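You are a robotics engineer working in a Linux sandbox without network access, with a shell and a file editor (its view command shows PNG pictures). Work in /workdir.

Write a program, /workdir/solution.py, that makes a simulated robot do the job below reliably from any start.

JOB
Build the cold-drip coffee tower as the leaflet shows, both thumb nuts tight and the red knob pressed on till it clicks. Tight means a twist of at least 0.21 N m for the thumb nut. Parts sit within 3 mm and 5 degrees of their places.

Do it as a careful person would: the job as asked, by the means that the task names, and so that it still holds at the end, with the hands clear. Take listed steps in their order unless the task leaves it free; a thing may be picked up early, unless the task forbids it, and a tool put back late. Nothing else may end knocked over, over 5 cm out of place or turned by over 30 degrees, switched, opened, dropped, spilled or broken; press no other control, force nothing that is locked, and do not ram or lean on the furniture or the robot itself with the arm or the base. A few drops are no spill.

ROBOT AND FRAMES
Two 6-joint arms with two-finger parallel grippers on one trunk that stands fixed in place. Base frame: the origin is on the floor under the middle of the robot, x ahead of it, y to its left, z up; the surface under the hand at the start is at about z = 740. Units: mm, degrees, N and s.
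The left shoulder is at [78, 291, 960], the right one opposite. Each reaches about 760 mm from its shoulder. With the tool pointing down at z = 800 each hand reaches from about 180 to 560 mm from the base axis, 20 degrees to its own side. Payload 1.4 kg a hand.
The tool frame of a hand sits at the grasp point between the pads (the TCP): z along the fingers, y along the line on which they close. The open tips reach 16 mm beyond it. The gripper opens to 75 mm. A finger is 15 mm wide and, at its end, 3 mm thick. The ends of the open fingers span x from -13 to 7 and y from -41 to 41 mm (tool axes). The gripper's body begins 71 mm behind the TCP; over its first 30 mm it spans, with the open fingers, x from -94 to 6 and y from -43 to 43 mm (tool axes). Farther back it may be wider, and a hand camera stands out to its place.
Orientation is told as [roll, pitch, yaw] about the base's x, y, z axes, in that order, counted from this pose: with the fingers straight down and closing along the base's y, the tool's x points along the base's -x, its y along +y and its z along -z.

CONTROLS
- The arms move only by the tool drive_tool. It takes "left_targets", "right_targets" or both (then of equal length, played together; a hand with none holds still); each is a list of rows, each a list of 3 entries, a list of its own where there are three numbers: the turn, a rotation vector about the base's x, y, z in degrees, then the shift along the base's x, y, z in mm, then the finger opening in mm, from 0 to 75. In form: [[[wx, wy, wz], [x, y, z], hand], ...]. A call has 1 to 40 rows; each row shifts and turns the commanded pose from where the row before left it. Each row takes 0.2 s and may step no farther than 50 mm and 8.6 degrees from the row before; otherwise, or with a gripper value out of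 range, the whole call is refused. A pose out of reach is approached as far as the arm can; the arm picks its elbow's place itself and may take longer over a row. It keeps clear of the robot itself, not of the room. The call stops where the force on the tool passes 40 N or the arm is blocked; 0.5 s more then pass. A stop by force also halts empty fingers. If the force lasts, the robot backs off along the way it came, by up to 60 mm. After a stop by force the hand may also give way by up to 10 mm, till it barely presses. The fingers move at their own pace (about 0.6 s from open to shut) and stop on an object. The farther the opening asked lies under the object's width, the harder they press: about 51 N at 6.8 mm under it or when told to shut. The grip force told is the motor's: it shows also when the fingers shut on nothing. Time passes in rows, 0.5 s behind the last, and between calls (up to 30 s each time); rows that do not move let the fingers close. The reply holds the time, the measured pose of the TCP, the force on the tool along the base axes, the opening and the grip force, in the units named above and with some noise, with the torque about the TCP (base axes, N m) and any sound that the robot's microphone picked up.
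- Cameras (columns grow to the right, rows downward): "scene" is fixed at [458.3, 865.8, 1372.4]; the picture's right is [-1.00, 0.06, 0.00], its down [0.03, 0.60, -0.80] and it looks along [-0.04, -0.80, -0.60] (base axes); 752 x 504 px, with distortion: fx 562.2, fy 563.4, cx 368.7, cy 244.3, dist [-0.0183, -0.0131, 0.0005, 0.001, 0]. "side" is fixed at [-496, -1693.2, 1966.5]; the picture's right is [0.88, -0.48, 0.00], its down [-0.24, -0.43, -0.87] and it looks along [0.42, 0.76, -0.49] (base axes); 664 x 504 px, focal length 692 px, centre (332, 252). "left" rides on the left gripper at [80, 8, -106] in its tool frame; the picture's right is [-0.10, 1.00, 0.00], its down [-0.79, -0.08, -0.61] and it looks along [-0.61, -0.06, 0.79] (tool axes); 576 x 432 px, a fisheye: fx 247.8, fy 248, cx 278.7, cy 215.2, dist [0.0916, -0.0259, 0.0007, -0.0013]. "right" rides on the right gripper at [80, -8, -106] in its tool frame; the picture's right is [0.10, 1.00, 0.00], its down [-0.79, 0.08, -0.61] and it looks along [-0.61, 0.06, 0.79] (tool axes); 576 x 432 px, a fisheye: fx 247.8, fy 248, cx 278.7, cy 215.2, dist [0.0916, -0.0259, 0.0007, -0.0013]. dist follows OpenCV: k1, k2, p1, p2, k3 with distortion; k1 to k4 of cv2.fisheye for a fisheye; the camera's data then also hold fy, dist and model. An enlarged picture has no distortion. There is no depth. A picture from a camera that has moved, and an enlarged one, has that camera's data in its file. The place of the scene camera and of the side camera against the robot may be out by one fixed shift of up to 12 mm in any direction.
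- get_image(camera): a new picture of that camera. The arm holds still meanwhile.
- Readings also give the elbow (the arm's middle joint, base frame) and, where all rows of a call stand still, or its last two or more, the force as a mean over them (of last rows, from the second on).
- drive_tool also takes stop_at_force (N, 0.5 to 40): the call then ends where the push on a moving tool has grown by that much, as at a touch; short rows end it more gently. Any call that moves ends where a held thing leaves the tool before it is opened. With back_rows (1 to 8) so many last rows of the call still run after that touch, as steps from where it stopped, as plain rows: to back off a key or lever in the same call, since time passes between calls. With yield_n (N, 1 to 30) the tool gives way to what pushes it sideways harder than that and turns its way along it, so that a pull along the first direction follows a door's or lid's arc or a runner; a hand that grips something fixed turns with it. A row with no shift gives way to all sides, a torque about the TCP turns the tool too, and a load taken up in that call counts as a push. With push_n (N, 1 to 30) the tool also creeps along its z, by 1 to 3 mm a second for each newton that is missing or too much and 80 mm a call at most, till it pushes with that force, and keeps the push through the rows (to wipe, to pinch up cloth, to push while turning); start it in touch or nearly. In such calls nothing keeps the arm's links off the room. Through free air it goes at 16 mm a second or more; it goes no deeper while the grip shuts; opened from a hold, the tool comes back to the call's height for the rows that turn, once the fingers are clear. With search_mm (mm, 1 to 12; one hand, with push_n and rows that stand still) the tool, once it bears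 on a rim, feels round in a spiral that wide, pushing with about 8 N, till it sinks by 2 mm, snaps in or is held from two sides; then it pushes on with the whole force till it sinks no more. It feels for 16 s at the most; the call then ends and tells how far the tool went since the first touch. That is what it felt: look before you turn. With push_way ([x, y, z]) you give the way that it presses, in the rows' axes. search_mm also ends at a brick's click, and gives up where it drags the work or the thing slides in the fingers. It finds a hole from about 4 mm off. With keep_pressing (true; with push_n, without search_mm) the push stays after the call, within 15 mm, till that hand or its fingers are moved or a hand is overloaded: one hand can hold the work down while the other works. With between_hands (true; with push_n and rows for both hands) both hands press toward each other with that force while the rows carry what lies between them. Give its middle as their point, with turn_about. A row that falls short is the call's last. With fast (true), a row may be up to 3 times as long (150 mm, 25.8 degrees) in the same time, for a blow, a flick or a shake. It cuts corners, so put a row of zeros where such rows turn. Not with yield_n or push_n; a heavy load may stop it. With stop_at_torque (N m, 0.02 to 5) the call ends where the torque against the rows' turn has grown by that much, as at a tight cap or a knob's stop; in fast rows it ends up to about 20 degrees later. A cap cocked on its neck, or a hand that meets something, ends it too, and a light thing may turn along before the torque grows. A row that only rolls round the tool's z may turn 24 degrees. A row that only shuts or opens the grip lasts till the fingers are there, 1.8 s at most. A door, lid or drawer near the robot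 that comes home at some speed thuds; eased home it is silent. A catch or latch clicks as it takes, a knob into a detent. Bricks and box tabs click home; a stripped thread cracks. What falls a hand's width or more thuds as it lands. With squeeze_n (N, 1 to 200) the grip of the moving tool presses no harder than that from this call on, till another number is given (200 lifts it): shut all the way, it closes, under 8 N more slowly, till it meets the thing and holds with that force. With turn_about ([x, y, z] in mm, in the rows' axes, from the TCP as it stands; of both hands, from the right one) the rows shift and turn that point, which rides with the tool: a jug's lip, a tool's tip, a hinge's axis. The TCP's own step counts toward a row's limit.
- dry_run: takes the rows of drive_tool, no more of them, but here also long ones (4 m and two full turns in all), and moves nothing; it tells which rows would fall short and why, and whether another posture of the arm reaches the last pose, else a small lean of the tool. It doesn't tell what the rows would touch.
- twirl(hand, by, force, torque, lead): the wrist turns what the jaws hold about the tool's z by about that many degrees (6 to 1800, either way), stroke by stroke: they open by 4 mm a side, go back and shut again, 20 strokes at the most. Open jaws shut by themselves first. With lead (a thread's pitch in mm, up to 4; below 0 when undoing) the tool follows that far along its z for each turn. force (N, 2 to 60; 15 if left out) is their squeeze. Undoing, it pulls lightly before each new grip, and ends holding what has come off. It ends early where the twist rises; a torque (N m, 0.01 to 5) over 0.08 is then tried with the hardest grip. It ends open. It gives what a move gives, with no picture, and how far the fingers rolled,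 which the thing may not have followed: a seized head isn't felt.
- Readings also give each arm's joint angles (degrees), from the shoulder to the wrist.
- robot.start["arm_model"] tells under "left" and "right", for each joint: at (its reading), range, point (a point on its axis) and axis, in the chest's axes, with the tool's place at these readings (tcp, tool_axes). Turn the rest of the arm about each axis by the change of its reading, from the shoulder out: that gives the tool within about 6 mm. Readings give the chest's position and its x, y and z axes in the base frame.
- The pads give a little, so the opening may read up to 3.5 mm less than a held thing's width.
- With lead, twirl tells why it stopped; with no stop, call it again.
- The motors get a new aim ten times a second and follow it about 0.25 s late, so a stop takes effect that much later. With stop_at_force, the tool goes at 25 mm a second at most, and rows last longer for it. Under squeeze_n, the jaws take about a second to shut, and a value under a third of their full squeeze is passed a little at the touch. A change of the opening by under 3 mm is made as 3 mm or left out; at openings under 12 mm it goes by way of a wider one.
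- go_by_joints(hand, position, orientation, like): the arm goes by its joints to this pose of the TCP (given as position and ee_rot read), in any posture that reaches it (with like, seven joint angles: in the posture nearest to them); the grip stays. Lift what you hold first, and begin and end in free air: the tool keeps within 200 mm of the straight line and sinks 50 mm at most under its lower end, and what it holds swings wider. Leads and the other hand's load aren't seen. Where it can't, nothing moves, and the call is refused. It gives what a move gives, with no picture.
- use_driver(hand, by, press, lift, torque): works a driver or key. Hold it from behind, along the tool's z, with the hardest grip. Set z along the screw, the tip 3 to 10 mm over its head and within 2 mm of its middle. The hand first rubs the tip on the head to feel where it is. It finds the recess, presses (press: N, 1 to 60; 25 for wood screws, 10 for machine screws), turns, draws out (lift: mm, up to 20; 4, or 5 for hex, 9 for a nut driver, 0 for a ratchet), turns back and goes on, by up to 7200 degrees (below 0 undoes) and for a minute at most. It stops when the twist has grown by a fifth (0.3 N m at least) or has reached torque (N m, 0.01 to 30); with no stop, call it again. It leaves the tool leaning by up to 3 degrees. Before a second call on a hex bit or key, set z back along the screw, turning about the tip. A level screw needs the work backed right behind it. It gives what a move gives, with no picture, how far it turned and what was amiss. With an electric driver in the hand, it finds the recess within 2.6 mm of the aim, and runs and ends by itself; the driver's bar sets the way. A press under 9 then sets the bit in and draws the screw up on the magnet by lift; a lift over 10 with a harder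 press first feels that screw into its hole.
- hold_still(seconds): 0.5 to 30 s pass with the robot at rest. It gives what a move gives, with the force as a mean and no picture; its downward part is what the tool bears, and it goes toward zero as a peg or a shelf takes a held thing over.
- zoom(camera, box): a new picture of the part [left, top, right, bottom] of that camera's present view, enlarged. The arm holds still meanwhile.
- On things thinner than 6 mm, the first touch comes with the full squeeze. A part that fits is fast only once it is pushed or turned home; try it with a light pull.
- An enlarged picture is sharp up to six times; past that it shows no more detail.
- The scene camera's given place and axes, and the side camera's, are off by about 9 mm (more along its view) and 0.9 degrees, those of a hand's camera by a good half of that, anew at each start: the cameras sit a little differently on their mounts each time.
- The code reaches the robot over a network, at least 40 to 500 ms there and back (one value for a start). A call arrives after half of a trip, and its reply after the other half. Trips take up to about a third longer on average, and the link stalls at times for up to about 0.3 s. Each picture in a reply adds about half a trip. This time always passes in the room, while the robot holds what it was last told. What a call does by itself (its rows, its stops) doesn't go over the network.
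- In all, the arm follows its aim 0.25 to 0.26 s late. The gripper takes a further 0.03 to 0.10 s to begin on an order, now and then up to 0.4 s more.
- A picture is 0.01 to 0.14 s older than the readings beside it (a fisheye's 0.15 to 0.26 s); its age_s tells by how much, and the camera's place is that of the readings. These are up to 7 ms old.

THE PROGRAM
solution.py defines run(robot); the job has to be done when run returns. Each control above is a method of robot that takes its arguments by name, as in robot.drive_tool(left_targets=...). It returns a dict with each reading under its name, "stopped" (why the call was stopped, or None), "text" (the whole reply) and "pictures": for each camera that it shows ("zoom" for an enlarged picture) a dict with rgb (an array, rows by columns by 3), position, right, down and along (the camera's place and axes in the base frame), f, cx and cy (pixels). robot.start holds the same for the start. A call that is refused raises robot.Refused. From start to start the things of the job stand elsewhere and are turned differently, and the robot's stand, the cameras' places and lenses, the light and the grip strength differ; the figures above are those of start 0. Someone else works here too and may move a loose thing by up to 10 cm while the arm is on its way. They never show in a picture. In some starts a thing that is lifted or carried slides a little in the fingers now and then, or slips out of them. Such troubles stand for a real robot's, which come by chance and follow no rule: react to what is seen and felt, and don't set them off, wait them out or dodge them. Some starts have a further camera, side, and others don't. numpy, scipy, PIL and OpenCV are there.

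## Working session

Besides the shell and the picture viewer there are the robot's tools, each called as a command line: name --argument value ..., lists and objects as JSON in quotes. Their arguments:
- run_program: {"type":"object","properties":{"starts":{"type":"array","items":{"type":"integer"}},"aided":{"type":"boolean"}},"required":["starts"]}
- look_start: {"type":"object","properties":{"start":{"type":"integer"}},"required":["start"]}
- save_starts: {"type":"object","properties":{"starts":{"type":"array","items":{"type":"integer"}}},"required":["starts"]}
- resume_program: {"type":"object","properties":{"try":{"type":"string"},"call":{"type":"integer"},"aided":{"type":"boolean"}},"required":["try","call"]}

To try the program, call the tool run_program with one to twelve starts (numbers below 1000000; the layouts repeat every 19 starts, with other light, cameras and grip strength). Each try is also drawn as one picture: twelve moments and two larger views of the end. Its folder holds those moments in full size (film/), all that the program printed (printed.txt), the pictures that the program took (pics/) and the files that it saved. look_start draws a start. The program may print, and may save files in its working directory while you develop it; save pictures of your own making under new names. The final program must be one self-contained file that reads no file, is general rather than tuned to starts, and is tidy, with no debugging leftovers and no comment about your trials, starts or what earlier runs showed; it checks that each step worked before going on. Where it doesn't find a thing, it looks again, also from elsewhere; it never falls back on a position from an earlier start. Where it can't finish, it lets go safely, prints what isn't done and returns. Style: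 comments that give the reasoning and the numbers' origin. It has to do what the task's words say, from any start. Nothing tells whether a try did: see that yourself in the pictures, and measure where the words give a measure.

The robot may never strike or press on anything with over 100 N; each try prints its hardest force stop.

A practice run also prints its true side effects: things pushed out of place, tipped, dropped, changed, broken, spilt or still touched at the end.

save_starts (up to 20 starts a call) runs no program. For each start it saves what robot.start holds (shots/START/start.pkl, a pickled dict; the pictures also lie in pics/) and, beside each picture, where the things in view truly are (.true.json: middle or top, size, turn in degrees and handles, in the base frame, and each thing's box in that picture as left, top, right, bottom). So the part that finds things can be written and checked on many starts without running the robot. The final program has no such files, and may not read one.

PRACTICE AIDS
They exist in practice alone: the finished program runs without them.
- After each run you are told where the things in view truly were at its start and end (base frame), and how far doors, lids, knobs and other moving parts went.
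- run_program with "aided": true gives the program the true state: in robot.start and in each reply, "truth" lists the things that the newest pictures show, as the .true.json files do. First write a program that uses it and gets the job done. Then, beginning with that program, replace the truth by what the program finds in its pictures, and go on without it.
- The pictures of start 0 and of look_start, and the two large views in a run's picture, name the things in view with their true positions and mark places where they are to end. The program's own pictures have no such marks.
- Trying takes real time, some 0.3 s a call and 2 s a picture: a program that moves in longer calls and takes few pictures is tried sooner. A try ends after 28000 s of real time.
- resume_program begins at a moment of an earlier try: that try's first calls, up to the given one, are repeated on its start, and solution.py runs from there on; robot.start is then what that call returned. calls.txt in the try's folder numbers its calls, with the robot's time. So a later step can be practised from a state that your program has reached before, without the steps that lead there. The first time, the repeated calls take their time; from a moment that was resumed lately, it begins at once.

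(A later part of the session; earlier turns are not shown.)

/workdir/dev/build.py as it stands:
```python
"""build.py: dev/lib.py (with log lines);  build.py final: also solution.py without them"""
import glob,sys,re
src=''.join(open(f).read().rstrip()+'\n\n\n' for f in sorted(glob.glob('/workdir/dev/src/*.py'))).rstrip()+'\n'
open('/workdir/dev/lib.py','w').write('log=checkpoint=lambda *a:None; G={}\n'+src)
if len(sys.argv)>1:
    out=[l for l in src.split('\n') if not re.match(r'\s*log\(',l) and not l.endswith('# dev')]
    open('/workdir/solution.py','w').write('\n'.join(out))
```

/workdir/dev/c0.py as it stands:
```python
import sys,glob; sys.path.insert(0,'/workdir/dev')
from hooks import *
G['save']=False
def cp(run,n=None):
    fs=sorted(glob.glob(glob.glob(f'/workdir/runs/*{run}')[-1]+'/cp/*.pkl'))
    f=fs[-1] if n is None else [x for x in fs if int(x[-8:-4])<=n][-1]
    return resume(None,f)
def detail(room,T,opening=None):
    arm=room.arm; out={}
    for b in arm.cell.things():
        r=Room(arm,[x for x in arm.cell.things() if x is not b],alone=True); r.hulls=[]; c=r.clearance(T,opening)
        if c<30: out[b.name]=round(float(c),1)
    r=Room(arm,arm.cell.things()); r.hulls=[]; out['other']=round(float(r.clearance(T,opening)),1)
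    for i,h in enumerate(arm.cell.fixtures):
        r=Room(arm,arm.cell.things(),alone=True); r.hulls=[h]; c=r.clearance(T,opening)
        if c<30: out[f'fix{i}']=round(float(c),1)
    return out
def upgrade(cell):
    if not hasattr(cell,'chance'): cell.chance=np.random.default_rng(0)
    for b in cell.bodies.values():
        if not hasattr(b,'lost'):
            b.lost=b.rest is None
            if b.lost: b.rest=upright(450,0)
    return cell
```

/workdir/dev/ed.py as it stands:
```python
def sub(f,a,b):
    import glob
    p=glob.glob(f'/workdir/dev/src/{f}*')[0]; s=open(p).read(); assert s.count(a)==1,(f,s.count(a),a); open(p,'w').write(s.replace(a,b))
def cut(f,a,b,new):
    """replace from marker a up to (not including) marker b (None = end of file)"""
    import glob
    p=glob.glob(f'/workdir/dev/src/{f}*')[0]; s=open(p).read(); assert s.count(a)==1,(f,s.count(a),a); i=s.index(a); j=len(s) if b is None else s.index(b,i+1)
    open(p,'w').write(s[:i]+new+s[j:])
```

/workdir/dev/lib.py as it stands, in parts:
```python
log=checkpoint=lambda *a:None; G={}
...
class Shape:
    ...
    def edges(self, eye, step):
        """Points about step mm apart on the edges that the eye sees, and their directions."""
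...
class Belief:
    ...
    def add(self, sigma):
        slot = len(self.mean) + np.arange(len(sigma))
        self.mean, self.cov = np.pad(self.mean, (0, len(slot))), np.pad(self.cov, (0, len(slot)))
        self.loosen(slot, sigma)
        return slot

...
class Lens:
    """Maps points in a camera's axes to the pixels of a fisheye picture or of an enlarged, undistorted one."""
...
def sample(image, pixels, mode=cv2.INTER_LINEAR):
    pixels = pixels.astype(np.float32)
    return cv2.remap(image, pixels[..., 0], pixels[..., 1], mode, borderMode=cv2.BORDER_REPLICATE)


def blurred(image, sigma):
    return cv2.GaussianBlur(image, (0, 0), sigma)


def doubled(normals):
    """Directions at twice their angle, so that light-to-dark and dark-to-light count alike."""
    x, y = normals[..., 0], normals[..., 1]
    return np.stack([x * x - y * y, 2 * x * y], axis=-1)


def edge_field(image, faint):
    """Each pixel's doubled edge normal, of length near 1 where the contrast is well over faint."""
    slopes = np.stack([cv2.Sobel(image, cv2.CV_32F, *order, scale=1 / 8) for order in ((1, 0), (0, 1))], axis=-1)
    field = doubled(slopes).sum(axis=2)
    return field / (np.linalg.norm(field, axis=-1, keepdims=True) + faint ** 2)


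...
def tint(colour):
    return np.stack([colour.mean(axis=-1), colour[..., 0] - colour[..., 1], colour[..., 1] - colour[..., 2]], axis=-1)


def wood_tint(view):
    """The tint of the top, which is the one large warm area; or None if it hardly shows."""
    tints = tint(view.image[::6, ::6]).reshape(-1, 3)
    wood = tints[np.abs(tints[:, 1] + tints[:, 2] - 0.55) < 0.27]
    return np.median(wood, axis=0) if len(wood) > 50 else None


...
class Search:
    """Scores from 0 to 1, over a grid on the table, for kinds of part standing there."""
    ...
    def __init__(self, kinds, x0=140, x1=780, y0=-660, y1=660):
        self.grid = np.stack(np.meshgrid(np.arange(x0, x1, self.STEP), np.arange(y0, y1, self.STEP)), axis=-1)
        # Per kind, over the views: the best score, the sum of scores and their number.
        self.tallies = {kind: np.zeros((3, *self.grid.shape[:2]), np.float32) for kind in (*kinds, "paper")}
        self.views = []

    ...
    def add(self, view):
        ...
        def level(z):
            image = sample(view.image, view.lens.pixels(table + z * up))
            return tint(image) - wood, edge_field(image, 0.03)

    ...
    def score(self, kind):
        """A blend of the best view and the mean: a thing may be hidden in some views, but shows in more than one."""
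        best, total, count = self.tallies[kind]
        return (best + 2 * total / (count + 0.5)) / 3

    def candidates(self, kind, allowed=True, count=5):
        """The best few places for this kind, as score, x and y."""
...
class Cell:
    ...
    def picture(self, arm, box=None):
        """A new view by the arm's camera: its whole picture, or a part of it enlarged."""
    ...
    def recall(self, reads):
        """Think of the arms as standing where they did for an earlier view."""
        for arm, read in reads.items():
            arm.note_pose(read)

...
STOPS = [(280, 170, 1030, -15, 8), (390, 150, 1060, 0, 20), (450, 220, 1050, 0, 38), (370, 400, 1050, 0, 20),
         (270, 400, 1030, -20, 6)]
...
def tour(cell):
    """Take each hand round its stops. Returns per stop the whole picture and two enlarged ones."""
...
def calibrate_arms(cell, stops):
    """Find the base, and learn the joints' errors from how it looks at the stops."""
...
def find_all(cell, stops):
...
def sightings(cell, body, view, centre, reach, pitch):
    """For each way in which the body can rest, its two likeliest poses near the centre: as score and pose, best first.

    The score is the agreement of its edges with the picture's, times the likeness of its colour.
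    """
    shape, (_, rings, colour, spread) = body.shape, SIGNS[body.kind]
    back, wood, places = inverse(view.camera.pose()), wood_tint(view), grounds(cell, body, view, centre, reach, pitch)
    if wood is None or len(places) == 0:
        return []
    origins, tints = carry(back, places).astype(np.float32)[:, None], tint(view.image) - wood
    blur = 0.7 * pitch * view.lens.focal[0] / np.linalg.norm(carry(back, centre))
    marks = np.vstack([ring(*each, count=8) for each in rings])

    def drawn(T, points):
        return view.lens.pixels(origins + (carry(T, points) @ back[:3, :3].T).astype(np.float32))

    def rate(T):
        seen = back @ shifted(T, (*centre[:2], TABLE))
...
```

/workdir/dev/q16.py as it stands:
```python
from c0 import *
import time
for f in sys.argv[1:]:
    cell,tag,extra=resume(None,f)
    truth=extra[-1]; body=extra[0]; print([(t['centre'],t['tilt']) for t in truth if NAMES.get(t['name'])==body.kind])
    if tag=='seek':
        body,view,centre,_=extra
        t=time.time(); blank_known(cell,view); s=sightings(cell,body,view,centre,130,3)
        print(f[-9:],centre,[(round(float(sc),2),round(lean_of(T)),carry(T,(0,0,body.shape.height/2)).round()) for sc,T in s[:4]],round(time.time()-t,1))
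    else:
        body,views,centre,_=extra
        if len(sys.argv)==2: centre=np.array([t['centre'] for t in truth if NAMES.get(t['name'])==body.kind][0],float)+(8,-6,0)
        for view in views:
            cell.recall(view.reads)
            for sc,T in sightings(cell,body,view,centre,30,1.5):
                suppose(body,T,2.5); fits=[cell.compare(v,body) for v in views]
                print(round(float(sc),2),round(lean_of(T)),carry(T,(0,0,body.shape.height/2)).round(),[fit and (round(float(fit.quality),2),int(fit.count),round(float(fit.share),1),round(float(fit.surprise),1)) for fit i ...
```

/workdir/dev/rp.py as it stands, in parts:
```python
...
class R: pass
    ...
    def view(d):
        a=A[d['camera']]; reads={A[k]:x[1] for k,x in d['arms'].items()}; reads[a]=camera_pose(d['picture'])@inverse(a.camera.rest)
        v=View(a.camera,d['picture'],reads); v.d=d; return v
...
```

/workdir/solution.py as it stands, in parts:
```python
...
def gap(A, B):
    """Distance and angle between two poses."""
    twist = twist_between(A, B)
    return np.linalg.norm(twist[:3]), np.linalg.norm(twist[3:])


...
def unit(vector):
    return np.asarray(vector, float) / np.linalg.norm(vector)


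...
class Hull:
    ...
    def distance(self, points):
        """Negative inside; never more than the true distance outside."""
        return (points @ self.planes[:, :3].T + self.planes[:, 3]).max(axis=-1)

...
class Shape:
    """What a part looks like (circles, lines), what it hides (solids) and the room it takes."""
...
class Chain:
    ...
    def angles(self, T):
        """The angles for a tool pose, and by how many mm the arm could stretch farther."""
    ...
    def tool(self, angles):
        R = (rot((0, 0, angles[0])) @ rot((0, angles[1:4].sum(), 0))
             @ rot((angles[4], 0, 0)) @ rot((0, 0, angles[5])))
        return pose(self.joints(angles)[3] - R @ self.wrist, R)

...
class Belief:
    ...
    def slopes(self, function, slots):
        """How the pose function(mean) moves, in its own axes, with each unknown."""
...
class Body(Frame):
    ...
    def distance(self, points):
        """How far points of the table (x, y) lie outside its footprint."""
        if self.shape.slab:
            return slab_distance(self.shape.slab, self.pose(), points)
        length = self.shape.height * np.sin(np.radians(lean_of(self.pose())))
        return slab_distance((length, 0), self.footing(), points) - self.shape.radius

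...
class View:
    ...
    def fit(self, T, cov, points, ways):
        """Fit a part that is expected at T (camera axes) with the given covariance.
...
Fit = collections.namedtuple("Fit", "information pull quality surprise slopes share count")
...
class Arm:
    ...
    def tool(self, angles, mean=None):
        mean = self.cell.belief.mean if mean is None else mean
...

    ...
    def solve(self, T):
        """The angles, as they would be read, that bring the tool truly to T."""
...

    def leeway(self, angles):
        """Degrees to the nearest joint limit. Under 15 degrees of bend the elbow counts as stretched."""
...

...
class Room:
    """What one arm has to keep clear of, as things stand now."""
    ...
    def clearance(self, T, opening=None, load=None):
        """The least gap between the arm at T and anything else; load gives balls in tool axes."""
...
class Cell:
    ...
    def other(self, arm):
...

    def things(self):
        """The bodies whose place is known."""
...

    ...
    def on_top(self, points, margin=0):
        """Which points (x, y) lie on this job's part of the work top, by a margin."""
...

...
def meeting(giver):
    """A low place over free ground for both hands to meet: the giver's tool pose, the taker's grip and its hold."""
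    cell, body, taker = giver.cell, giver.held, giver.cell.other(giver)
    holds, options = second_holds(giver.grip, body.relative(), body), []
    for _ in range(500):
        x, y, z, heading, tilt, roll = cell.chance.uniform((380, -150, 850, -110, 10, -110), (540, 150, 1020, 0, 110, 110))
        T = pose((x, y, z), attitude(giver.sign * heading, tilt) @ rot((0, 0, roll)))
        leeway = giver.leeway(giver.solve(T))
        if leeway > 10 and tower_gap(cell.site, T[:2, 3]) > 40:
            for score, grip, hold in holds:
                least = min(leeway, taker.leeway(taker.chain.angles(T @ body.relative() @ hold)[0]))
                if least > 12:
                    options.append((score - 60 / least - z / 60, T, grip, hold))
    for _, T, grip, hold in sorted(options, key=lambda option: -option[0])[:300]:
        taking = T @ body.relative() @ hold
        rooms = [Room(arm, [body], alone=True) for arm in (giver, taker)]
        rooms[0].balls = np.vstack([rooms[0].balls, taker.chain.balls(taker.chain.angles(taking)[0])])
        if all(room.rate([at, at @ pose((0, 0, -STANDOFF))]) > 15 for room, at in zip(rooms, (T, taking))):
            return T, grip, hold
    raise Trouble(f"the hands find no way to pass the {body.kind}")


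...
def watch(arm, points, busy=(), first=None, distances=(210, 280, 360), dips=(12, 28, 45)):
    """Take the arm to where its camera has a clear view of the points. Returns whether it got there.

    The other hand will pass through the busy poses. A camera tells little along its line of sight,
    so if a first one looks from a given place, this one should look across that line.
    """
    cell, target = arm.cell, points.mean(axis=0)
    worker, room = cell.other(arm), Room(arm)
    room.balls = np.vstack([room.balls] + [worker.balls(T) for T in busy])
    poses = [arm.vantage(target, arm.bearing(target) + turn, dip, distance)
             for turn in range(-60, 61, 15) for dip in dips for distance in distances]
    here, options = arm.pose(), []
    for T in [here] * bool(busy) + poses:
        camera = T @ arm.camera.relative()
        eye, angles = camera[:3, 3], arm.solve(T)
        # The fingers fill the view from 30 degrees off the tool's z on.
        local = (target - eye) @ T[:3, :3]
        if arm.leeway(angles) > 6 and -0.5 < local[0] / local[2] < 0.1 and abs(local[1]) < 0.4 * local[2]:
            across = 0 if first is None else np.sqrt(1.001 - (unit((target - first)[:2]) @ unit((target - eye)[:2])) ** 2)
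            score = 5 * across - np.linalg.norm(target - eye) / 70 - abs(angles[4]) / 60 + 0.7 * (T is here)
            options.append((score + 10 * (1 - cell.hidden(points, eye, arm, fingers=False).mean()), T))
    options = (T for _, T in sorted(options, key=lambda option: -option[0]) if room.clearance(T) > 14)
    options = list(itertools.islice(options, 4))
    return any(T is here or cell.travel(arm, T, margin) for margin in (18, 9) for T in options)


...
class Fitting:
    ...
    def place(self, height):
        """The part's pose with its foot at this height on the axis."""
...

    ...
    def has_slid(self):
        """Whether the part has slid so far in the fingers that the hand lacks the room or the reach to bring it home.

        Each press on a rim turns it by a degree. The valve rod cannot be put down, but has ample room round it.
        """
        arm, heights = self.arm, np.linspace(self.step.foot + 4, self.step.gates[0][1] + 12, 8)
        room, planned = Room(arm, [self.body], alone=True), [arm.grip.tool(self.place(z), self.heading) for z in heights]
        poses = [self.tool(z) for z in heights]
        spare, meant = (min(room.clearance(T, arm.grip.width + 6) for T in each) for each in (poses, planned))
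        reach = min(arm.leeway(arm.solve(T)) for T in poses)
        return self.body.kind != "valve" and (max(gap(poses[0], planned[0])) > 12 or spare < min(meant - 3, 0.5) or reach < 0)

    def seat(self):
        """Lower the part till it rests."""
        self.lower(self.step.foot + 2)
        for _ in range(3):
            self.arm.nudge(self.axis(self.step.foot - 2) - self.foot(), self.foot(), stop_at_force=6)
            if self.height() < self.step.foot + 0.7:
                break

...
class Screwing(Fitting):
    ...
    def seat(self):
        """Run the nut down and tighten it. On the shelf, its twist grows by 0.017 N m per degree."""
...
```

```bash
cd /workdir; grep -h "USAGE\|SURVEY" runs/043_start*/log.txt | cut -c1-100; cat dev/src/65_survey.py; sed -n '/^class View/,$p' dev/src/40_vision.py; cat dev/rs.py
```

```text
[41 t32 r236] SURVEY rss 104 lost [] shift[-6.5  1.1] turn0.1 base:5.1 long 2:1.6 long 1:0.8 carafe:
[1178 t2500 r3273] USAGE cpu 205 MB 614
[41 t19 r251] SURVEY rss 104 lost [] shift[-4.5 -7.4] turn-0.3 base:0.5 long 2:1.0 long 1:1.1 carafe
[1163 t2045 r2804] USAGE cpu 138 MB 630
[41 t21 r150] SURVEY rss 104 lost [] shift[0.2 1.4] turn0.3 base:0.0 long 2:1.7 long 1:1.2 carafe:0.
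[1139 t2056 r2757] USAGE cpu 159 MB 608
[41 t19 r237] SURVEY rss 104 lost [] shift[-2.3  0.2] turn0.2 base:0.5 long 2:1.2 long 1:1.0 carafe:
[1124 t2014 r2900] USAGE cpu 147 MB 616
[41 t24 r151] SURVEY rss 104 lost [] shift[-4.5  7.3] turn1.1 base:0.6 long 2:1.5 long 1:1.6 carafe:
[1159 t2162 r2910] USAGE cpu 149 MB 605
[41 t23 r98] SURVEY rss 104 lost [] shift[-11.    1.5] turn0.5 base:0.4 long 2:1.8 long 1:1.2 carafe
[1155 t2143 r2844] USAGE cpu 171 MB 611
[41 t34 r98] SURVEY rss 104 lost [] shift[ 6.2 -1.8] turn-0.0 base:0.9 long 2:1.3 long 1:1.5 carafe:
[1327 t2790 r3520] USAGE cpu 200 MB 605
[41 t28 r236] SURVEY rss 104 lost [] shift[-2.3 -0.2] turn-0.1 base:0.4 long 2:2.5 long 1:1.4 carafe
[1212 t2445 r3310] USAGE cpu 183 MB 618
[41 t20 r84] SURVEY rss 104 lost [] shift[-3.9 -2. ] turn-0.0 base:0.1 long 2:1.2 long 1:1.4 carafe:
[680 t1350 r1443] USAGE cpu 118 MB 601
[41 t35 r101] SURVEY rss 104 lost [] shift[2.9 5.3] turn0.8 base:4.8 long 2:7.5 long 1:7.0 carafe:2.
[1122 t2440 r3208] USAGE cpu 166 MB 604
# ---------------------------------------------------------------------------
# The first look round: calibrate the cameras and arms, and find everything
# ---------------------------------------------------------------------------

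# Where the left hand stops (x, y, z, heading, tilt); the right one mirrors it. The fingertips
# stay 50 mm over the rods' tops, and the pictures cover the top from its front edge to the wall.
STOPS = [(280, 170, 1030, -15, 8), (390, 150, 1060, 0, 20), (450, 220, 1050, 0, 38), (370, 400, 1050, 0, 20),
         (270, 400, 1030, -20, 6)]
ON_TABLE = np.array([1, 1, 0.02, 0.01, 0.01, 1])    # a standing thing is free only to slide and turn


def calibrate_fingers(cell, arm):
    """Measure where the camera really sits against the fingers."""
    arm.fingers.shape = fingers_shape(arm.width)
    tips = [(x, side * (arm.width / 2 + 16), z) for x, z in ((6, 28), (0, -25)) for side in (1, -1)]
    view = cell.closeup(arm, carry(arm.pose(), tips))
    return cell.measure(view, arm.fingers, least=0.7)


def tour(cell):
    """Take each hand round its stops. Returns per stop the whole picture and two enlarged ones."""
    stops = []
    for x, y, z, heading, tilt in STOPS:
        for arm in cell.arms:
            arm.trust()
        cell.drive({arm: between(arm.aim, pose((x, arm.sign * y, z), attitude(arm.sign * heading, tilt)), 30, 6)
                    for arm in cell.arms}, rest=3)
        for arm in cell.arms:
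            middle = int(arm.camera.lens.centre[0])     # the picture's upper part is clear of the fingers
            stops.append([cell.picture(arm, box) for box in
                          (None, [middle - 175, 0, middle + 10, 185], [middle - 10, 0, middle + 175, 185])])
    return stops


def calibrate_arms(cell, stops):
    """Find the base, and learn the joints' errors from how it looks at the stops."""
    base, guesses = cell.bodies["base"], []
    for whole, *_ in stops:
        cell.recall(whole.reads)
        search = Search(["base"], 220, 680, -260, 260)
        search.add(whole)
        guesses += [(*candidate, search, whole) for candidate in search.candidates("base")[:1]]
    for _, x, y, search, first in sorted(guesses, key=lambda guess: -guess[0])[:5]:
        base.put(None, search.stand(base.shape, x, y), ON_TABLE * (25, 25, 1, 1, 1, 5))
        fit = cell.compare(first, base)
        if fit and fit.quality > 0.65 and fit.share > 0.5:
            break
    else:
        raise Trouble("the base is not in sight")
    views, belief = [guess[-1] for guess in guesses], cell.belief
    before, outcomes = (belief.mean, belief.cov), []
    # An arm's first fit starts from a wide guess and may settle on wrong edges, which spoils the later
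    # ones. So the views are taken in several orders, and the outcome that suits all of them best is kept.
    for _ in range(8):
        belief.mean, belief.cov = map(np.copy, before)
        order = np.argsort([-guess[0] * cell.chance.uniform(0.5, 1) for guess in guesses])
        for index in order:
            cell.measure(views[index], base, least=0.7)
        fits = [cell.compare(view, base) for view in views]
        merit = sum(fit.count * (fit.quality - fit.surprise / 50) for fit in fits if fit)
        log('merit', merit, [belief.mean[arm.offset].round(1) for arm in cell.arms])
        outcomes.append((merit, belief.mean, belief.cov))
    _, belief.mean, belief.cov = max(outcomes, key=lambda outcome: outcome[0])


def credit(cell, body, views):
    """How well the body fits the views where it is now thought to stand, from 0 to 1."""
    qualities = []
    for view in views:
        cell.recall(view.reads)
        if view.lens.shows(carry(inverse(view.camera.pose()), body.middle())):
            fit = cell.compare(view, body)
            if fit and fit.share > 0.4:
                qualities.append(fit.quality)
    best = sorted(qualities)[-3:]       # something that is not yet known may hide it in the other views
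    return sum(best) / (len(best) + 0.15)


def identify(cell, body, search, views, allowed):
    """Put the body at the candidate that fits best, if any is convincing."""
    for other in cell.things():
        if other is not body and other.parent is None and other.kind != "leaflet":
            allowed = allowed & (other.distance(search.grid) > min(body.shape.radius, 28) - 4)
    rated = []
    candidates = search.candidates(body.kind, allowed, 3)
    for score, x, y in candidates:
        if score > max(0.1, 0.6 * candidates[0][0]):
            T = search.stand(body.shape, x, y)
            body.put(None, T, ON_TABLE * 3)
            rated.append((score, credit(cell, body, views), T))
    body.lose()
    score, fit, T = max(rated, key=lambda each: each[0] + 2 * each[1], default=(0, 0, None))
    if score + 2 * fit < 1.4:
        return False
    body.put(None, T, ON_TABLE * 5)
    return True


def identify_rack(cell, search, views, allowed):
    """Put the rack, and what stands on it, at the first of a few candidates where the spacers fit."""
    rack, parts = cell.bodies["rack"], [cell.bodies[name] for name in RACK_SLOTS]
    for _ in range(3):
        _, x, y, yaw = search.rack(allowed)
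        rack.put(None, upright(x, y, yaw), ON_TABLE * (4, 4, 1, 1, 1, 2))
        for body in parts:
            body.put(rack, pose((RACK_SLOTS[body.name], 0, 10)), ON_TABLE * 0.7)
        log('rack', x, y, yaw, [round(credit(cell, body, views), 2) for body in parts])
        if np.mean([credit(cell, body, views) for body in parts]) > 0.5:
            return
        allowed = allowed & (rack.distance(search.grid) > 0)
    raise Trouble("the rack with the spacers is not in sight")


def furnish(cell, foot, left):
    """Place the leaflet by the x of its foot and the y of its left end, and with it the room.

    The leaflet stands 400 mm from the top's front edge and 200 mm from the wall. The top ends
    520 mm to its left, and another job's kit and leaflet begin 70 mm to its right.
    """
    cell.bodies["leaflet"].put(None, upright(foot, left - 210), ON_TABLE * (5, 5, 1, 1, 1, 0.5))
    top_x, top_z = foot + LEAFLET_TOP[0], TABLE + LEAFLET_TOP[1]
    cell.fixtures += [Hull([(x, y, z) for y in (-900, left + 4) for x, z in
                            ((foot - 4, TABLE), (top_x - 4, top_z + 4), (foot + 200, top_z), (foot + 200, TABLE))]),
                      Hull(rectangle(foot + 195, foot + 300, -900, 900, TABLE, 1600)),
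                      Hull(rectangle(foot - 400, foot, -900, left - 510, TABLE, TABLE + 90))]
    cell.bounds = (foot - 400, foot, left - 470, left + 520)
    # An upright hand reaches a rod's top only within 370 mm of its arm's swivel, so the tower
    # is built near the robot and across it, with the base 12 mm or more inside the front edge.
    cell.site = upright(max(298, foot - 400 + 62), 0, 90)


def find_all(cell, stops):
    views = [view for _, *enlarged in stops for view in enlarged]
    search = Search([kind for kind in SIGNS if kind not in ("base", "valve")])
    for view in views:
        cell.recall(view.reads)
        search.add(view)
    furnish(cell, *search.leaflet())
    allowed = cell.on_top(search.grid)
    identify_rack(cell, search, views, allowed)
    # The boldest kinds come first, so that faint ones need not be told from them.
    for name in ("knob", "nut 1", "nut 2", "collar", "lid", "disc", "shelf 1", "shelf 2", "mesh",
                 "reservoir", "cup", "carafe"):
        identify(cell, cell.bodies[name], search, views, allowed)
    for view in views:
        for body in cell.things():
            if body.kind not in ("leaflet", "rack", "valve"):
                cell.measure(view, body, least=0.65, most=4)


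def survey(cell):
    """Calibrate, and find the things on the top. A part that is not found stays without a place."""
    # The hands rise from their start just over the rods. Two openings tell how far the camera is from the fingers.
    for opening in (30, OPEN):
        for arm in cell.arms:
            arm.opening = opening
        cell.drive({arm: between(arm.aim, pose((*arm.aim[:2, 3], 1050), attitude(0, 18)), 20, 6)
                    for arm in cell.arms}, rest=4)
        for arm in cell.arms:
            calibrate_fingers(cell, arm)
    stops = tour(cell)
    reads = {arm: arm.read for arm in cell.arms}
    calibrate_arms(cell, stops)
    find_all(cell, stops)
    cell.recall(reads)
class View:
    """One picture. It is kept as log colour, in which neither exposure nor colour cast changes an edge."""

    FAINT = 0.035       # change of log colour per pixel that wood grain and noise stay under

    def __init__(self, camera, picture, reads):
        self.camera, self.lens, self.reads = camera, Lens(picture), reads
        self.image = blurred(np.log(picture["rgb"].astype(np.float32) + 16), 0.8)
        self.field, self.fields = edge_field(self.image, self.FAINT), {}

    def draw(self, T, points, ways):
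        """Pixels and normals of edge points, and how the pixels move per mm or degree of the part."""
        pixels = self.lens.pixels(carry(T, points))
        motion = np.stack([self.lens.pixels(carry(T, points + step)) - pixels for step in np.eye(3) * 0.1], 2) * 10
        tangents = np.einsum("nij,nj->ni", motion, ways)
        normals = tangents[:, ::-1] * (1, -1) / (np.linalg.norm(tangents, axis=1, keepdims=True) + 1e-9)
        return pixels, normals, np.dstack([motion, np.radians(np.cross(points[:, None], motion))])

    def agreement(self, pixels, normals, blur):
        """How well edges at these pixels lie along the picture's, to within blur pixels."""
        blur = 2 ** round(np.log2(max(blur, 1)))
        if blur not in self.fields:
            self.fields[blur] = blurred(self.field, blur).astype(np.float32)
        return np.einsum("...nk,nk->...n", sample(self.fields[blur], pixels), doubled(normals).astype(np.float32))

    def search(self, pixels, normals, motion, cov):
        """The twist that lays the drawn edges best on the picture's.

        Rods and rims have many parallel edges, each a false fit to get stuck on. So twists
        are drawn from all that the covariance allows, and the best breed in ever finer steps.
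        """
        chance, root = self.camera.parent.cell.chance, np.linalg.cholesky(cov)
        few = chance.permutation(len(pixels))[:130]
        pixels, normals, motion = pixels[few], normals[few], motion[few] @ root
        across = np.einsum("ni,nij->nj", normals, motion)
        spread = np.percentile(np.linalg.norm(across, axis=1), 85)
        motion = motion.reshape(-1, 6).T.astype(np.float32)
        draws = 1.5 * chance.normal(size=(int(np.clip(300 * spread, 600, 4000)), 6))
        for step in np.geomspace(max(spread / 3, 1.5), 0.7, 4 + int(spread > 10)):
            moved = pixels + (draws.astype(np.float32) @ motion).reshape(len(draws), -1, 2)
            score = np.maximum(self.agreement(moved, normals, step * 0.7), 0).mean(axis=1)
            order = np.argsort(-score * (1 - 0.004 * (draws ** 2).sum(axis=1)))     # ties go to the nearer one
            best = draws[order[0]]
            scatter = np.linalg.cholesky(np.linalg.inv(2 * np.eye(6) + across.T @ across / len(few) / (step / 2) ** 2))
            draws = draws[order[:40]]
            draws = np.vstack([draws, draws.repeat(25, axis=0) + chance.normal(size=(1000, 6)) @ scatter.T])
        return root @ best

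    def nearest_edges(self, pixels, normals, sigma):
        """Along each normal: the offset to the picture's edge, and how sure that match is (0 to 1)."""
        offsets = np.arange(-int(2.5 * sigma) - 2.5, int(2.5 * sigma) + 2.6, 0.5)
        lines = pixels[:, None] + offsets[:, None] * normals[:, None]
        aside = (normals[:, ::-1] * (1, -1))[:, None]
        profile = np.mean([sample(self.image, lines + k * aside, cv2.INTER_CUBIC) for k in (-1.5, 0, 1.5)], axis=0)
        contrast = np.linalg.norm(profile[:, 2:] - profile[:, :-2], axis=2)
        before, here, after = contrast[:, :-2], contrast[:, 1:-1], contrast[:, 2:]
        peak = (here > before) & (here >= after)
        offsets = offsets[2:-2] + peak * 0.25 * (before - after) / np.minimum(before + after - 2 * here, -1e-6)
        parallel = (sample(self.field, lines[:, 2:-2]) * doubled(normals)[:, None]).sum(axis=2)
        weights = peak * np.maximum(parallel, 0) * np.exp(-0.5 * (offsets / sigma) ** 2)
        total = weights.sum(axis=1)
        return (weights * offsets).sum(axis=1) / (total + 1e-9), np.minimum(total / 0.5, 1)

    def fit(self, T, cov, points, ways):
        """Fit a part that is expected at T (camera axes) with the given covariance.

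        Returns what the picture tells about the part's twist from T, as information matrix
        and pull; then the fit's quality and surprise.
        """
        cov = cov + 1e-6 * np.eye(6)
        prior = np.linalg.inv(cov)
        pixels, normals, motion = self.draw(T, points, ways)
        twist = self.search(pixels, normals, motion, cov)
        # Sizes are known to about 0.15 mm and edges to 0.3 px. These errors are shared by
        # neighbouring points, so all points together count as no more than 16.
        noise = np.hypot(0.3, 0.15 * self.lens.focal[0] / np.linalg.norm(carry(T, points), axis=1).mean())
        share = min(16 / len(points), 0.2)
        # Growing the part by 0.1 mm is a seventh unknown: it keeps size from passing for distance.
        outward = points - points.mean(axis=0)
        outward *= 0.1 / np.sqrt((outward ** 2).sum(axis=1).mean())
        for sigma in np.geomspace(max(3 * noise, 2.5), max(noise, 0.8), 5):
            pixels, normals, motion = self.draw(nudged(T, twist), points, ways)
            slopes = np.einsum("ni,nij->nj", normals, motion)
            offsets, sure = self.nearest_edges(pixels, normals, sigma)
            weights = sure * share / noise ** 2
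            growth = (slopes[:, :3] * outward).sum(axis=1)
            mixed = slopes.T @ (weights * growth)
            weighted = slopes.T * weights - np.outer(mixed, weights * growth) / (1 + weights @ growth ** 2)
            information, pull = weighted @ slopes, weighted @ (offsets + slopes @ twist)
            twist = np.linalg.solve(information + prior, pull)
        return information, pull, sure.mean(), np.sqrt(twist @ prior @ twist)


# A measurement of a pose. Quality is the share of the drawn edges that found an edge, surprise
# how many standard deviations it lies from the expected pose, share how much of it is in view, and
# count how many edge points that makes.
Fit = collections.namedtuple("Fit", "information pull quality surprise slopes share count")


"""replay the survey of a run from its pics/ folder"""
from c0 import *
import json,hooks
class R: pass
def load(run):
    d=glob.glob(f'/workdir/runs/*{run}')[-1]; old=cp(run,41)[0]; last=cp(run)[0]
    r=R(); r.start=pickle.load(open('/workdir/shots/0/start.pkl','rb')); cell=Cell(r); G['cell']=cell
    for a,o in zip(cell.arms,old.arms): a.chain=o.chain; a.camera.rest=o.camera.rest; a.camera.lens=o.camera.lens
    pics=[]
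    for f in [f for f in sorted(glob.glob(d+'/pics/*.json'),key=lambda f:int(f.split('/')[-1].split('_')[0])) if not f.split('/')[-1].startswith('000')][:34]:
        p=json.load(open(f)); p['rgb']=cv2.imread(f[:-5]+'.png')[:,:,::-1]
        if '_zoom' not in f:
            j=json.load(open(d+'/pics/000_'+f.split('_')[-1])); p={**j,**p}
        pics.append(p)
    L,Rr=cell.arms; owners=[L,Rr,L,Rr]+[L,L,L,Rr,Rr,Rr]*5
    reads=[camera_pose(p)@inverse(a.camera.rest) for p,a in zip(pics,owners)]
    views=[]
    for i,(p,a) in enumerate(zip(pics,owners)):
        k=i//2*2 if i<4 else 4+(i-4)//6*6; rd={L:reads[k],Rr:reads[k+(1 if i<4 else 3)]}; rd[a]=reads[i]
        views.append(View(a.camera,p,rd)); views[-1].n=i+1
    for i,v in enumerate(views[:4]):
        a=v.camera.parent; cell.recall(v.reads); a.width=30.1 if i<2 else 75.1; a.fingers.shape=fingers_shape(a.width); cell.measure(v,a.fingers,least=.7)
    truth=pickle.load(open(d+'/v/034.pkl','rb'))['truth']
    return cell,[views[4+3*i:7+3*i] for i in range(10)],truth,last
def report(cell,last):
    return ' '.join(f'{a.side[0]}{(cell.belief.mean[a.offset]-last.belief.mean[o.offset]).round(1)}' for a,o in zip(cell.arms,last.arms))
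if __name__=='__main__':
    hooks.log=lib.log=lambda *a:print(*a); G['verbose']=len(sys.argv)==2
    for run in sys.argv[1:]:
        cell,stops,truth,last=load(run); calibrate_arms(cell,stops); print(run,'after base',report(cell,last)); G['verbose']=0; lib.log=lambda *a:0
        find_all(cell,stops); print(report(cell,last),truth_errors(cell,truth))
```

```bash
cd /workdir; free -m; cat /sys/fs/cgroup/memory.max 2>/dev/null; grep -n "\.image\|\.fields\|\.field\b" dev/src/*.py | cut -c1-150; cat > /tmp/e3.py <<'EOF'
import sys; sys.path.insert(0,'/workdir/dev')
from ed import *
sub('40','''    """One picture. It is kept as log colour, in which neither exposure nor colour cast changes an edge."""
''','''    """One picture and its edges. To spare memory, what else is derived from it is kept for the latest views only."""
''')
sub('40','''        self.camera, self.lens, self.reads = camera, Lens(picture), reads
        self.image = blurred(np.log(picture["rgb"].astype(np.float32) + 16), 0.8)
        self.field, self.fields = edge_field(self.image, self.FAINT), {}
''','''        self.camera, self.lens, self.reads, self.rgb = camera, Lens(picture), reads, picture["rgb"]
        self.field = edge_field(self.image(), self.FAINT)

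    @functools.lru_cache(maxsize=2)
    def image(self):
        """The picture as log colour, in which neither exposure nor colour cast changes an edge."""
        return blurred(np.log(self.rgb.astype(np.float32) + 16), 0.8)

    @functools.lru_cache(maxsize=6)
    def softened(self, blur):
        return blurred(self.field, blur)
''')
sub('40','''        blur = 2 ** round(np.log2(max(blur, 1)))
        if blur not in self.fields:
            self.fields[blur] = blurred(self.field, blur).astype(np.float32)
        return np.einsum("...nk,nk->...n", sample(self.fields[blur], pixels), doubled(normals).astype(np.float32))
''','''        field = self.softened(2 ** round(np.log2(max(blur, 1))))
        return np.einsum("...nk,nk->...n", sample(field, pixels), doubled(normals).astype(np.float32))
''')
sub('40','sample(self.image, lines','sample(self.image(), lines')
sub('45','view.image[::6, ::6]','view.image()[::6, ::6]')
sub('45','sample(view.image, view','sample(view.image(), view')
sub('72','tint(view.image)','tint(view.image())')
sub('45','np.zeros((3, *self.grid.shape[:2]), np.float32)','np.zeros((3, *self.grid.shape[:2]), np.float16)')
sub('45','best, total, count = self.tallies[kind]\n','best, total, count = self.tallies[kind].astype(np.float32)\n')
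cut('65','def tour(cell):','''    for x, y, z, heading, tilt in STOPS''','''def tour(cell):
    """Take each hand round its stops. Returns the whole pictures, and two enlarged ones for each."""
    wholes, enlarged = [], []
''')
sub('65','''            stops.append([cell.picture(arm, box) for box in
                          (None, [middle - 175, 0, middle + 10, 185], [middle - 10, 0, middle + 175, 185])])
    return stops
''','''            wholes.append(cell.picture(arm))
            enlarged += [cell.picture(arm, [left, 0, left + 185, 185]) for left in (middle - 175, middle - 10)]
    return wholes, enlarged
''')
sub('65','''def calibrate_arms(cell, stops):''','''def calibrate_arms(cell, views):''')
sub('65','''    for whole, *_ in stops:
        cell.recall(whole.reads)
        search = Search(["base"], 220, 680, -260, 260)
        search.add(whole)
        guesses += [(*candidate, search, whole) for candidate in search.candidates("base")[:1]]
''','''    for view in views:
        cell.recall(view.reads)
        search = Search(["base"], 220, 680, -260, 260)
        search.add(view)
        guesses.append((*search.candidates("base")[0], search, view))
''')
sub('65','''    views, belief = [guess[-1] for guess in guesses], cell.belief
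    before, outcomes = (belief.mean, belief.cov), []
''','''    belief = cell.belief
    before, outcomes = (belief.mean, belief.cov), []
''')
sub('65','''def find_all(cell, stops):
    views = [view for _, *enlarged in stops for view in enlarged]
''','''def find_all(cell, views):
''')
sub('65','''    stops = tour(cell)
    reads = {arm: arm.read for arm in cell.arms}
    calibrate_arms(cell, stops)
    find_all(cell, stops)
''','''    wholes, enlarged = tour(cell)
    reads = {arm: arm.read for arm in cell.arms}
    calibrate_arms(cell, wholes)
    del wholes
    find_all(cell, enlarged)
''')
EOF
python3 /tmp/e3.py; python3 dev/build.py; cd dev; sed -i 's/^calibrate_arms(cell,stops).*/wholes=[s[0] for s in stops]; enl=[v for s in stops for v in s[1:]]; del stops; calibrate_arms(cell,wholes); del wholes; mem("calibrated")/; s/^find_all(cell,stops).*/find_all(cell,enl); mem("found"); print(truth_errors(cell,truth))/' q19.py; sed -i 's/print(\[v.image.shape.*//' q19.py; sed -i 's/calibrate_arms(cell,stops)/calibrate_arms(cell,[s[0] for s in stops])/; s/find_all(cell,stops)/find_all(cell,[v for s in stops for v in s[1:]])/' rs.py; python3 q19.py 043_start58 | grep -v "^add"
```

```text
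               total        used        free      shared  buff/cache   available
Mem:            3984         420        2979          13         880        3563
Swap:              0           0           0
dev/src/40_vision.py:83:        self.image = blurred(np.log(picture["rgb"].astype(np.float32) + 16), 0.8)
dev/src/40_vision.py:84:        self.field, self.fields = edge_field(self.image, self.FAINT), {}
dev/src/40_vision.py:97:        if blur not in self.fields:
dev/src/40_vision.py:98:            self.fields[blur] = blurred(self.field, blur).astype(np.float32)
dev/src/40_vision.py:99:        return np.einsum("...nk,nk->...n", sample(self.fields[blur], pixels), doubled(normals).astype(np.float32))
dev/src/40_vision.py:129:        profile = np.mean([sample(self.image, lines + k * aside, cv2.INTER_CUBIC) for k in (-1.5, 0, 1.5)], axis=0)
dev/src/40_vision.py:134:        parallel = (sample(self.field, lines[:, 2:-2]) * doubled(normals)[:, None]).sum(axis=2)
dev/src/45_search.py:33:    tints = tint(view.image[::6, ::6]).reshape(-1, 3)
dev/src/45_search.py:75:            image = sample(view.image, view.lens.pixels(table + z * up))
dev/src/72_looking.py:98:            cv2.circle(view.field, view.lens.pixels(point).astype(int), radius, (0, 0), -1)
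dev/src/72_looking.py:110:    origins, tints = carry(back, places).astype(np.float32)[:, None], tint(view.image) - wood
start rss 84 peak 83 cpu 0.4
loaded rss 256 peak 256 cpu 2.0
calibrated rss 259 peak 278 cpu 12.0
leaflet rss 272 peak 339 cpu 27.3
rack rss 284 peak 339 cpu 27.7
found rss 291 peak 339 cpu 40.8
shift[5.2 6.7] turn1.0 base:4.7 long 2:7.4 long 1:6.9 carafe:2.9 shelf 1:7.4 cup:0.9 mesh:1.8 short 2:6.4 short 1:6.3 disc:2.8 shelf 2:6.6 collar:2.1 nut 1:5.5 nut 2:354.9 reservoir:1.8 valve:7.1 lid:2.8
```

```bash
cd /workdir; python3 dev/build.py final; awk 'length>120{print FNR": "$0}' solution.py; grep -n "as trouble" -A3 solution.py
```

```text
285:     return Shape(tubes=[(radius - 0.1, radius, low + 0.8, high - 0.8)], circles=[(radius, low), (radius, high), *circles],
1328:         return Fit(*view.fit(T, slopes @ self.belief.cov @ slopes.T, points[keep], ways[keep]), slopes, keep.mean(), keep.sum())
1710:         x, y, z, heading, tilt, roll = cell.chance.uniform((380, -150, 850, -110, 10, -110), (540, 150, 1020, 0, 110, 110))
1738:     others = [other for other in cell.things() if other is not body and other.parent is None and other.kind != "leaflet"]
1866:             across = 0 if first is None else np.sqrt(1.001 - (unit((target - first)[:2]) @ unit((target - eye)[:2])) ** 2)
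1900:     free = cell.on_top(grid, -5) & np.all([other.distance(grid) > 0 for other in others if not other.shape.slab], axis=0)
2425:         room, planned = Room(arm, [self.body], alone=True), [arm.grip.tool(self.place(z), self.heading) for z in heights]
2429:         return self.body.kind != "valve" and (max(gap(poses[0], planned[0])) > 12 or spare < min(meant - 3, 0.5) or reach < 0)
2677:        except Trouble as trouble:
2678-            fitting.withdraw()
2679-            if not tries_left or (arm.held and fitting.has_slid()) or (fitting.body.lost and not fitting.find()):
2680-                raise
--
2718:        except Trouble as trouble:
2719-            mishaps.append(str(trouble))
2720-            if mishaps.count(str(trouble)) == 4 or len(mishaps) == 12 or cell.bodies[name] in cell.tower():
2721-                raise
--
2745:    except Trouble as trouble:
2746-        print(f"Stopped: {trouble}. Not done: {', '.join(steps)}.")
2747-    for arm in cell.arms:
2748-        clear_away(arm)
```

```bash
cd /workdir; cat > /tmp/e4.py <<'EOF'
import sys; sys.path.insert(0,'/workdir/dev')
from ed import *
sub('20','''    return Shape(tubes=[(radius - 0.1, radius, low + 0.8, high - 0.8)], circles=[(radius, low), (radius, high), *circles],
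''','''    return Shape(tubes=[(radius - 0.1, radius, low + 0.8, high - 0.8)],
                 circles=[(radius, low), (radius, high), *circles],
''')
sub('60','''        return Fit(*view.fit(T, slopes @ self.belief.cov @ slopes.T, points[keep], ways[keep]), slopes, keep.mean(), keep.sum())
''','''        fit = view.fit(T, slopes @ self.belief.cov @ slopes.T, points[keep], ways[keep])
        return Fit(*fit, slopes, keep.mean(), keep.sum())
''')
sub('70','''    for _ in range(500):
        x, y, z, heading, tilt, roll = cell.chance.uniform((380, -150, 850, -110, 10, -110), (540, 150, 1020, 0, 110, 110))
''','''    draws = cell.chance.uniform((380, -150, 850, -110, 10, -110), (540, 150, 1020, 0, 110, 110), (500, 6))
    for x, y, z, heading, tilt, roll in draws:
''')
sub('70','''    others = [other for other in cell.things() if other is not body and other.parent is None and other.kind != "leaflet"]
''','''    others = [other for other in cell.things()
              if other is not body and other.parent is None and other.kind != "leaflet"]
''')
sub('72','''            across = 0 if first is None else np.sqrt(1.001 - (unit((target - first)[:2]) @ unit((target - eye)[:2])) ** 2)
            score = 5 * across - np''','''            along = 1 if first is None else unit((target - first)[:2]) @ unit((target - eye)[:2])
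            score = 5 * np.sqrt(1.001 - along ** 2) - np''')
sub('72',''' - np.linalg.norm(target - eye) / 70 - abs(angles[4]) / 60 + 0.7 * (T is here)
            options.append((score + 10 * (1 - cell.hidden(points, eye, arm, fingers=False).mean()), T))
''',''' - np.linalg.norm(target - eye) / 70 - abs(angles[4]) / 60
            hidden = cell.hidden(points, eye, arm, fingers=False).mean()
            options.append((score - 10 * hidden + 0.7 * (T is here), T))
''')
sub('72','''    free = cell.on_top(grid, -5) & np.all([other.distance(grid) > 0 for other in others if not other.shape.slab], axis=0)
''','''    free = np.all([other.distance(grid) > 0 for other in others if not other.shape.slab], axis=0)
    free &= cell.on_top(grid, -5)
''')
cut('80','''        arm, heights = self.arm, np.linspace(self.step.foot + 4''','''    def seat(self):
        """Lower''','''        arm, heights = self.arm, np.linspace(self.step.foot + 4, self.step.gates[0][1] + 12, 8)
        poses, planned = [self.tool(z) for z in heights], [arm.grip.tool(self.place(z), self.heading) for z in heights]
        room = Room(arm, [self.body], alone=True)
        spare, meant = (min(room.clearance(T, arm.grip.width + 6) for T in each) for each in (poses, planned))
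        stuck = spare < min(meant - 3, 0.5) or min(arm.leeway(arm.solve(T)) for T in poses) < 0
        log('slid?', np.round(gap(poses[0], planned[0]), 1), round(spare, 1), round(meant, 1), stuck)
        return self.body.kind != "valve" and (stuck or max(gap(poses[0], planned[0])) > 12)

''')
sub('80','''        except Trouble as trouble:
            log('TROUBLE fitting', trouble)
''','''        except Trouble:
            log('TROUBLE fitting', __import__('sys').exception())
''')
EOF
python3 /tmp/e4.py;  python3 dev/build.py final; awk 'length>120{print FNR": "$0}' solution.py; python3 - <<'EOF'
import numpy as np
f=np.all([],axis=0); f&=np.array([True,False]); print(f)
EOF
cd dev; python3 q16.py ../runs/043_start55/cp/04{46,52}.seek 2>&1 | tail -3; ls ../runs/043_start55/cp | head -30; cp ../solution.py sol_v1.py
```

```text
[ True False]
    tints = tint(view.image()[::6, ::6]).reshape(-1, 3)
                 ~~~~~~~~~~^^
TypeError: 'numpy.ndarray' object is not callable
0041.pkl
0174.pkl
0222.pkl
0268.pkl
0320.pkl
0355.pkl
0419.pkl
0434.pkl
0436.seek
0438.seek
0440.seek
0443.seek
0446.seek
0448.seek
0451.seek
0454.seek
0455.seek
0457.seek
0458.seek
0460.seek
0461.seek
0463.seek
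0465.seek
0467.seek
0468.seek
0472.examine
0476.examine
0480.examine
0485.pkl
0486.seek
```

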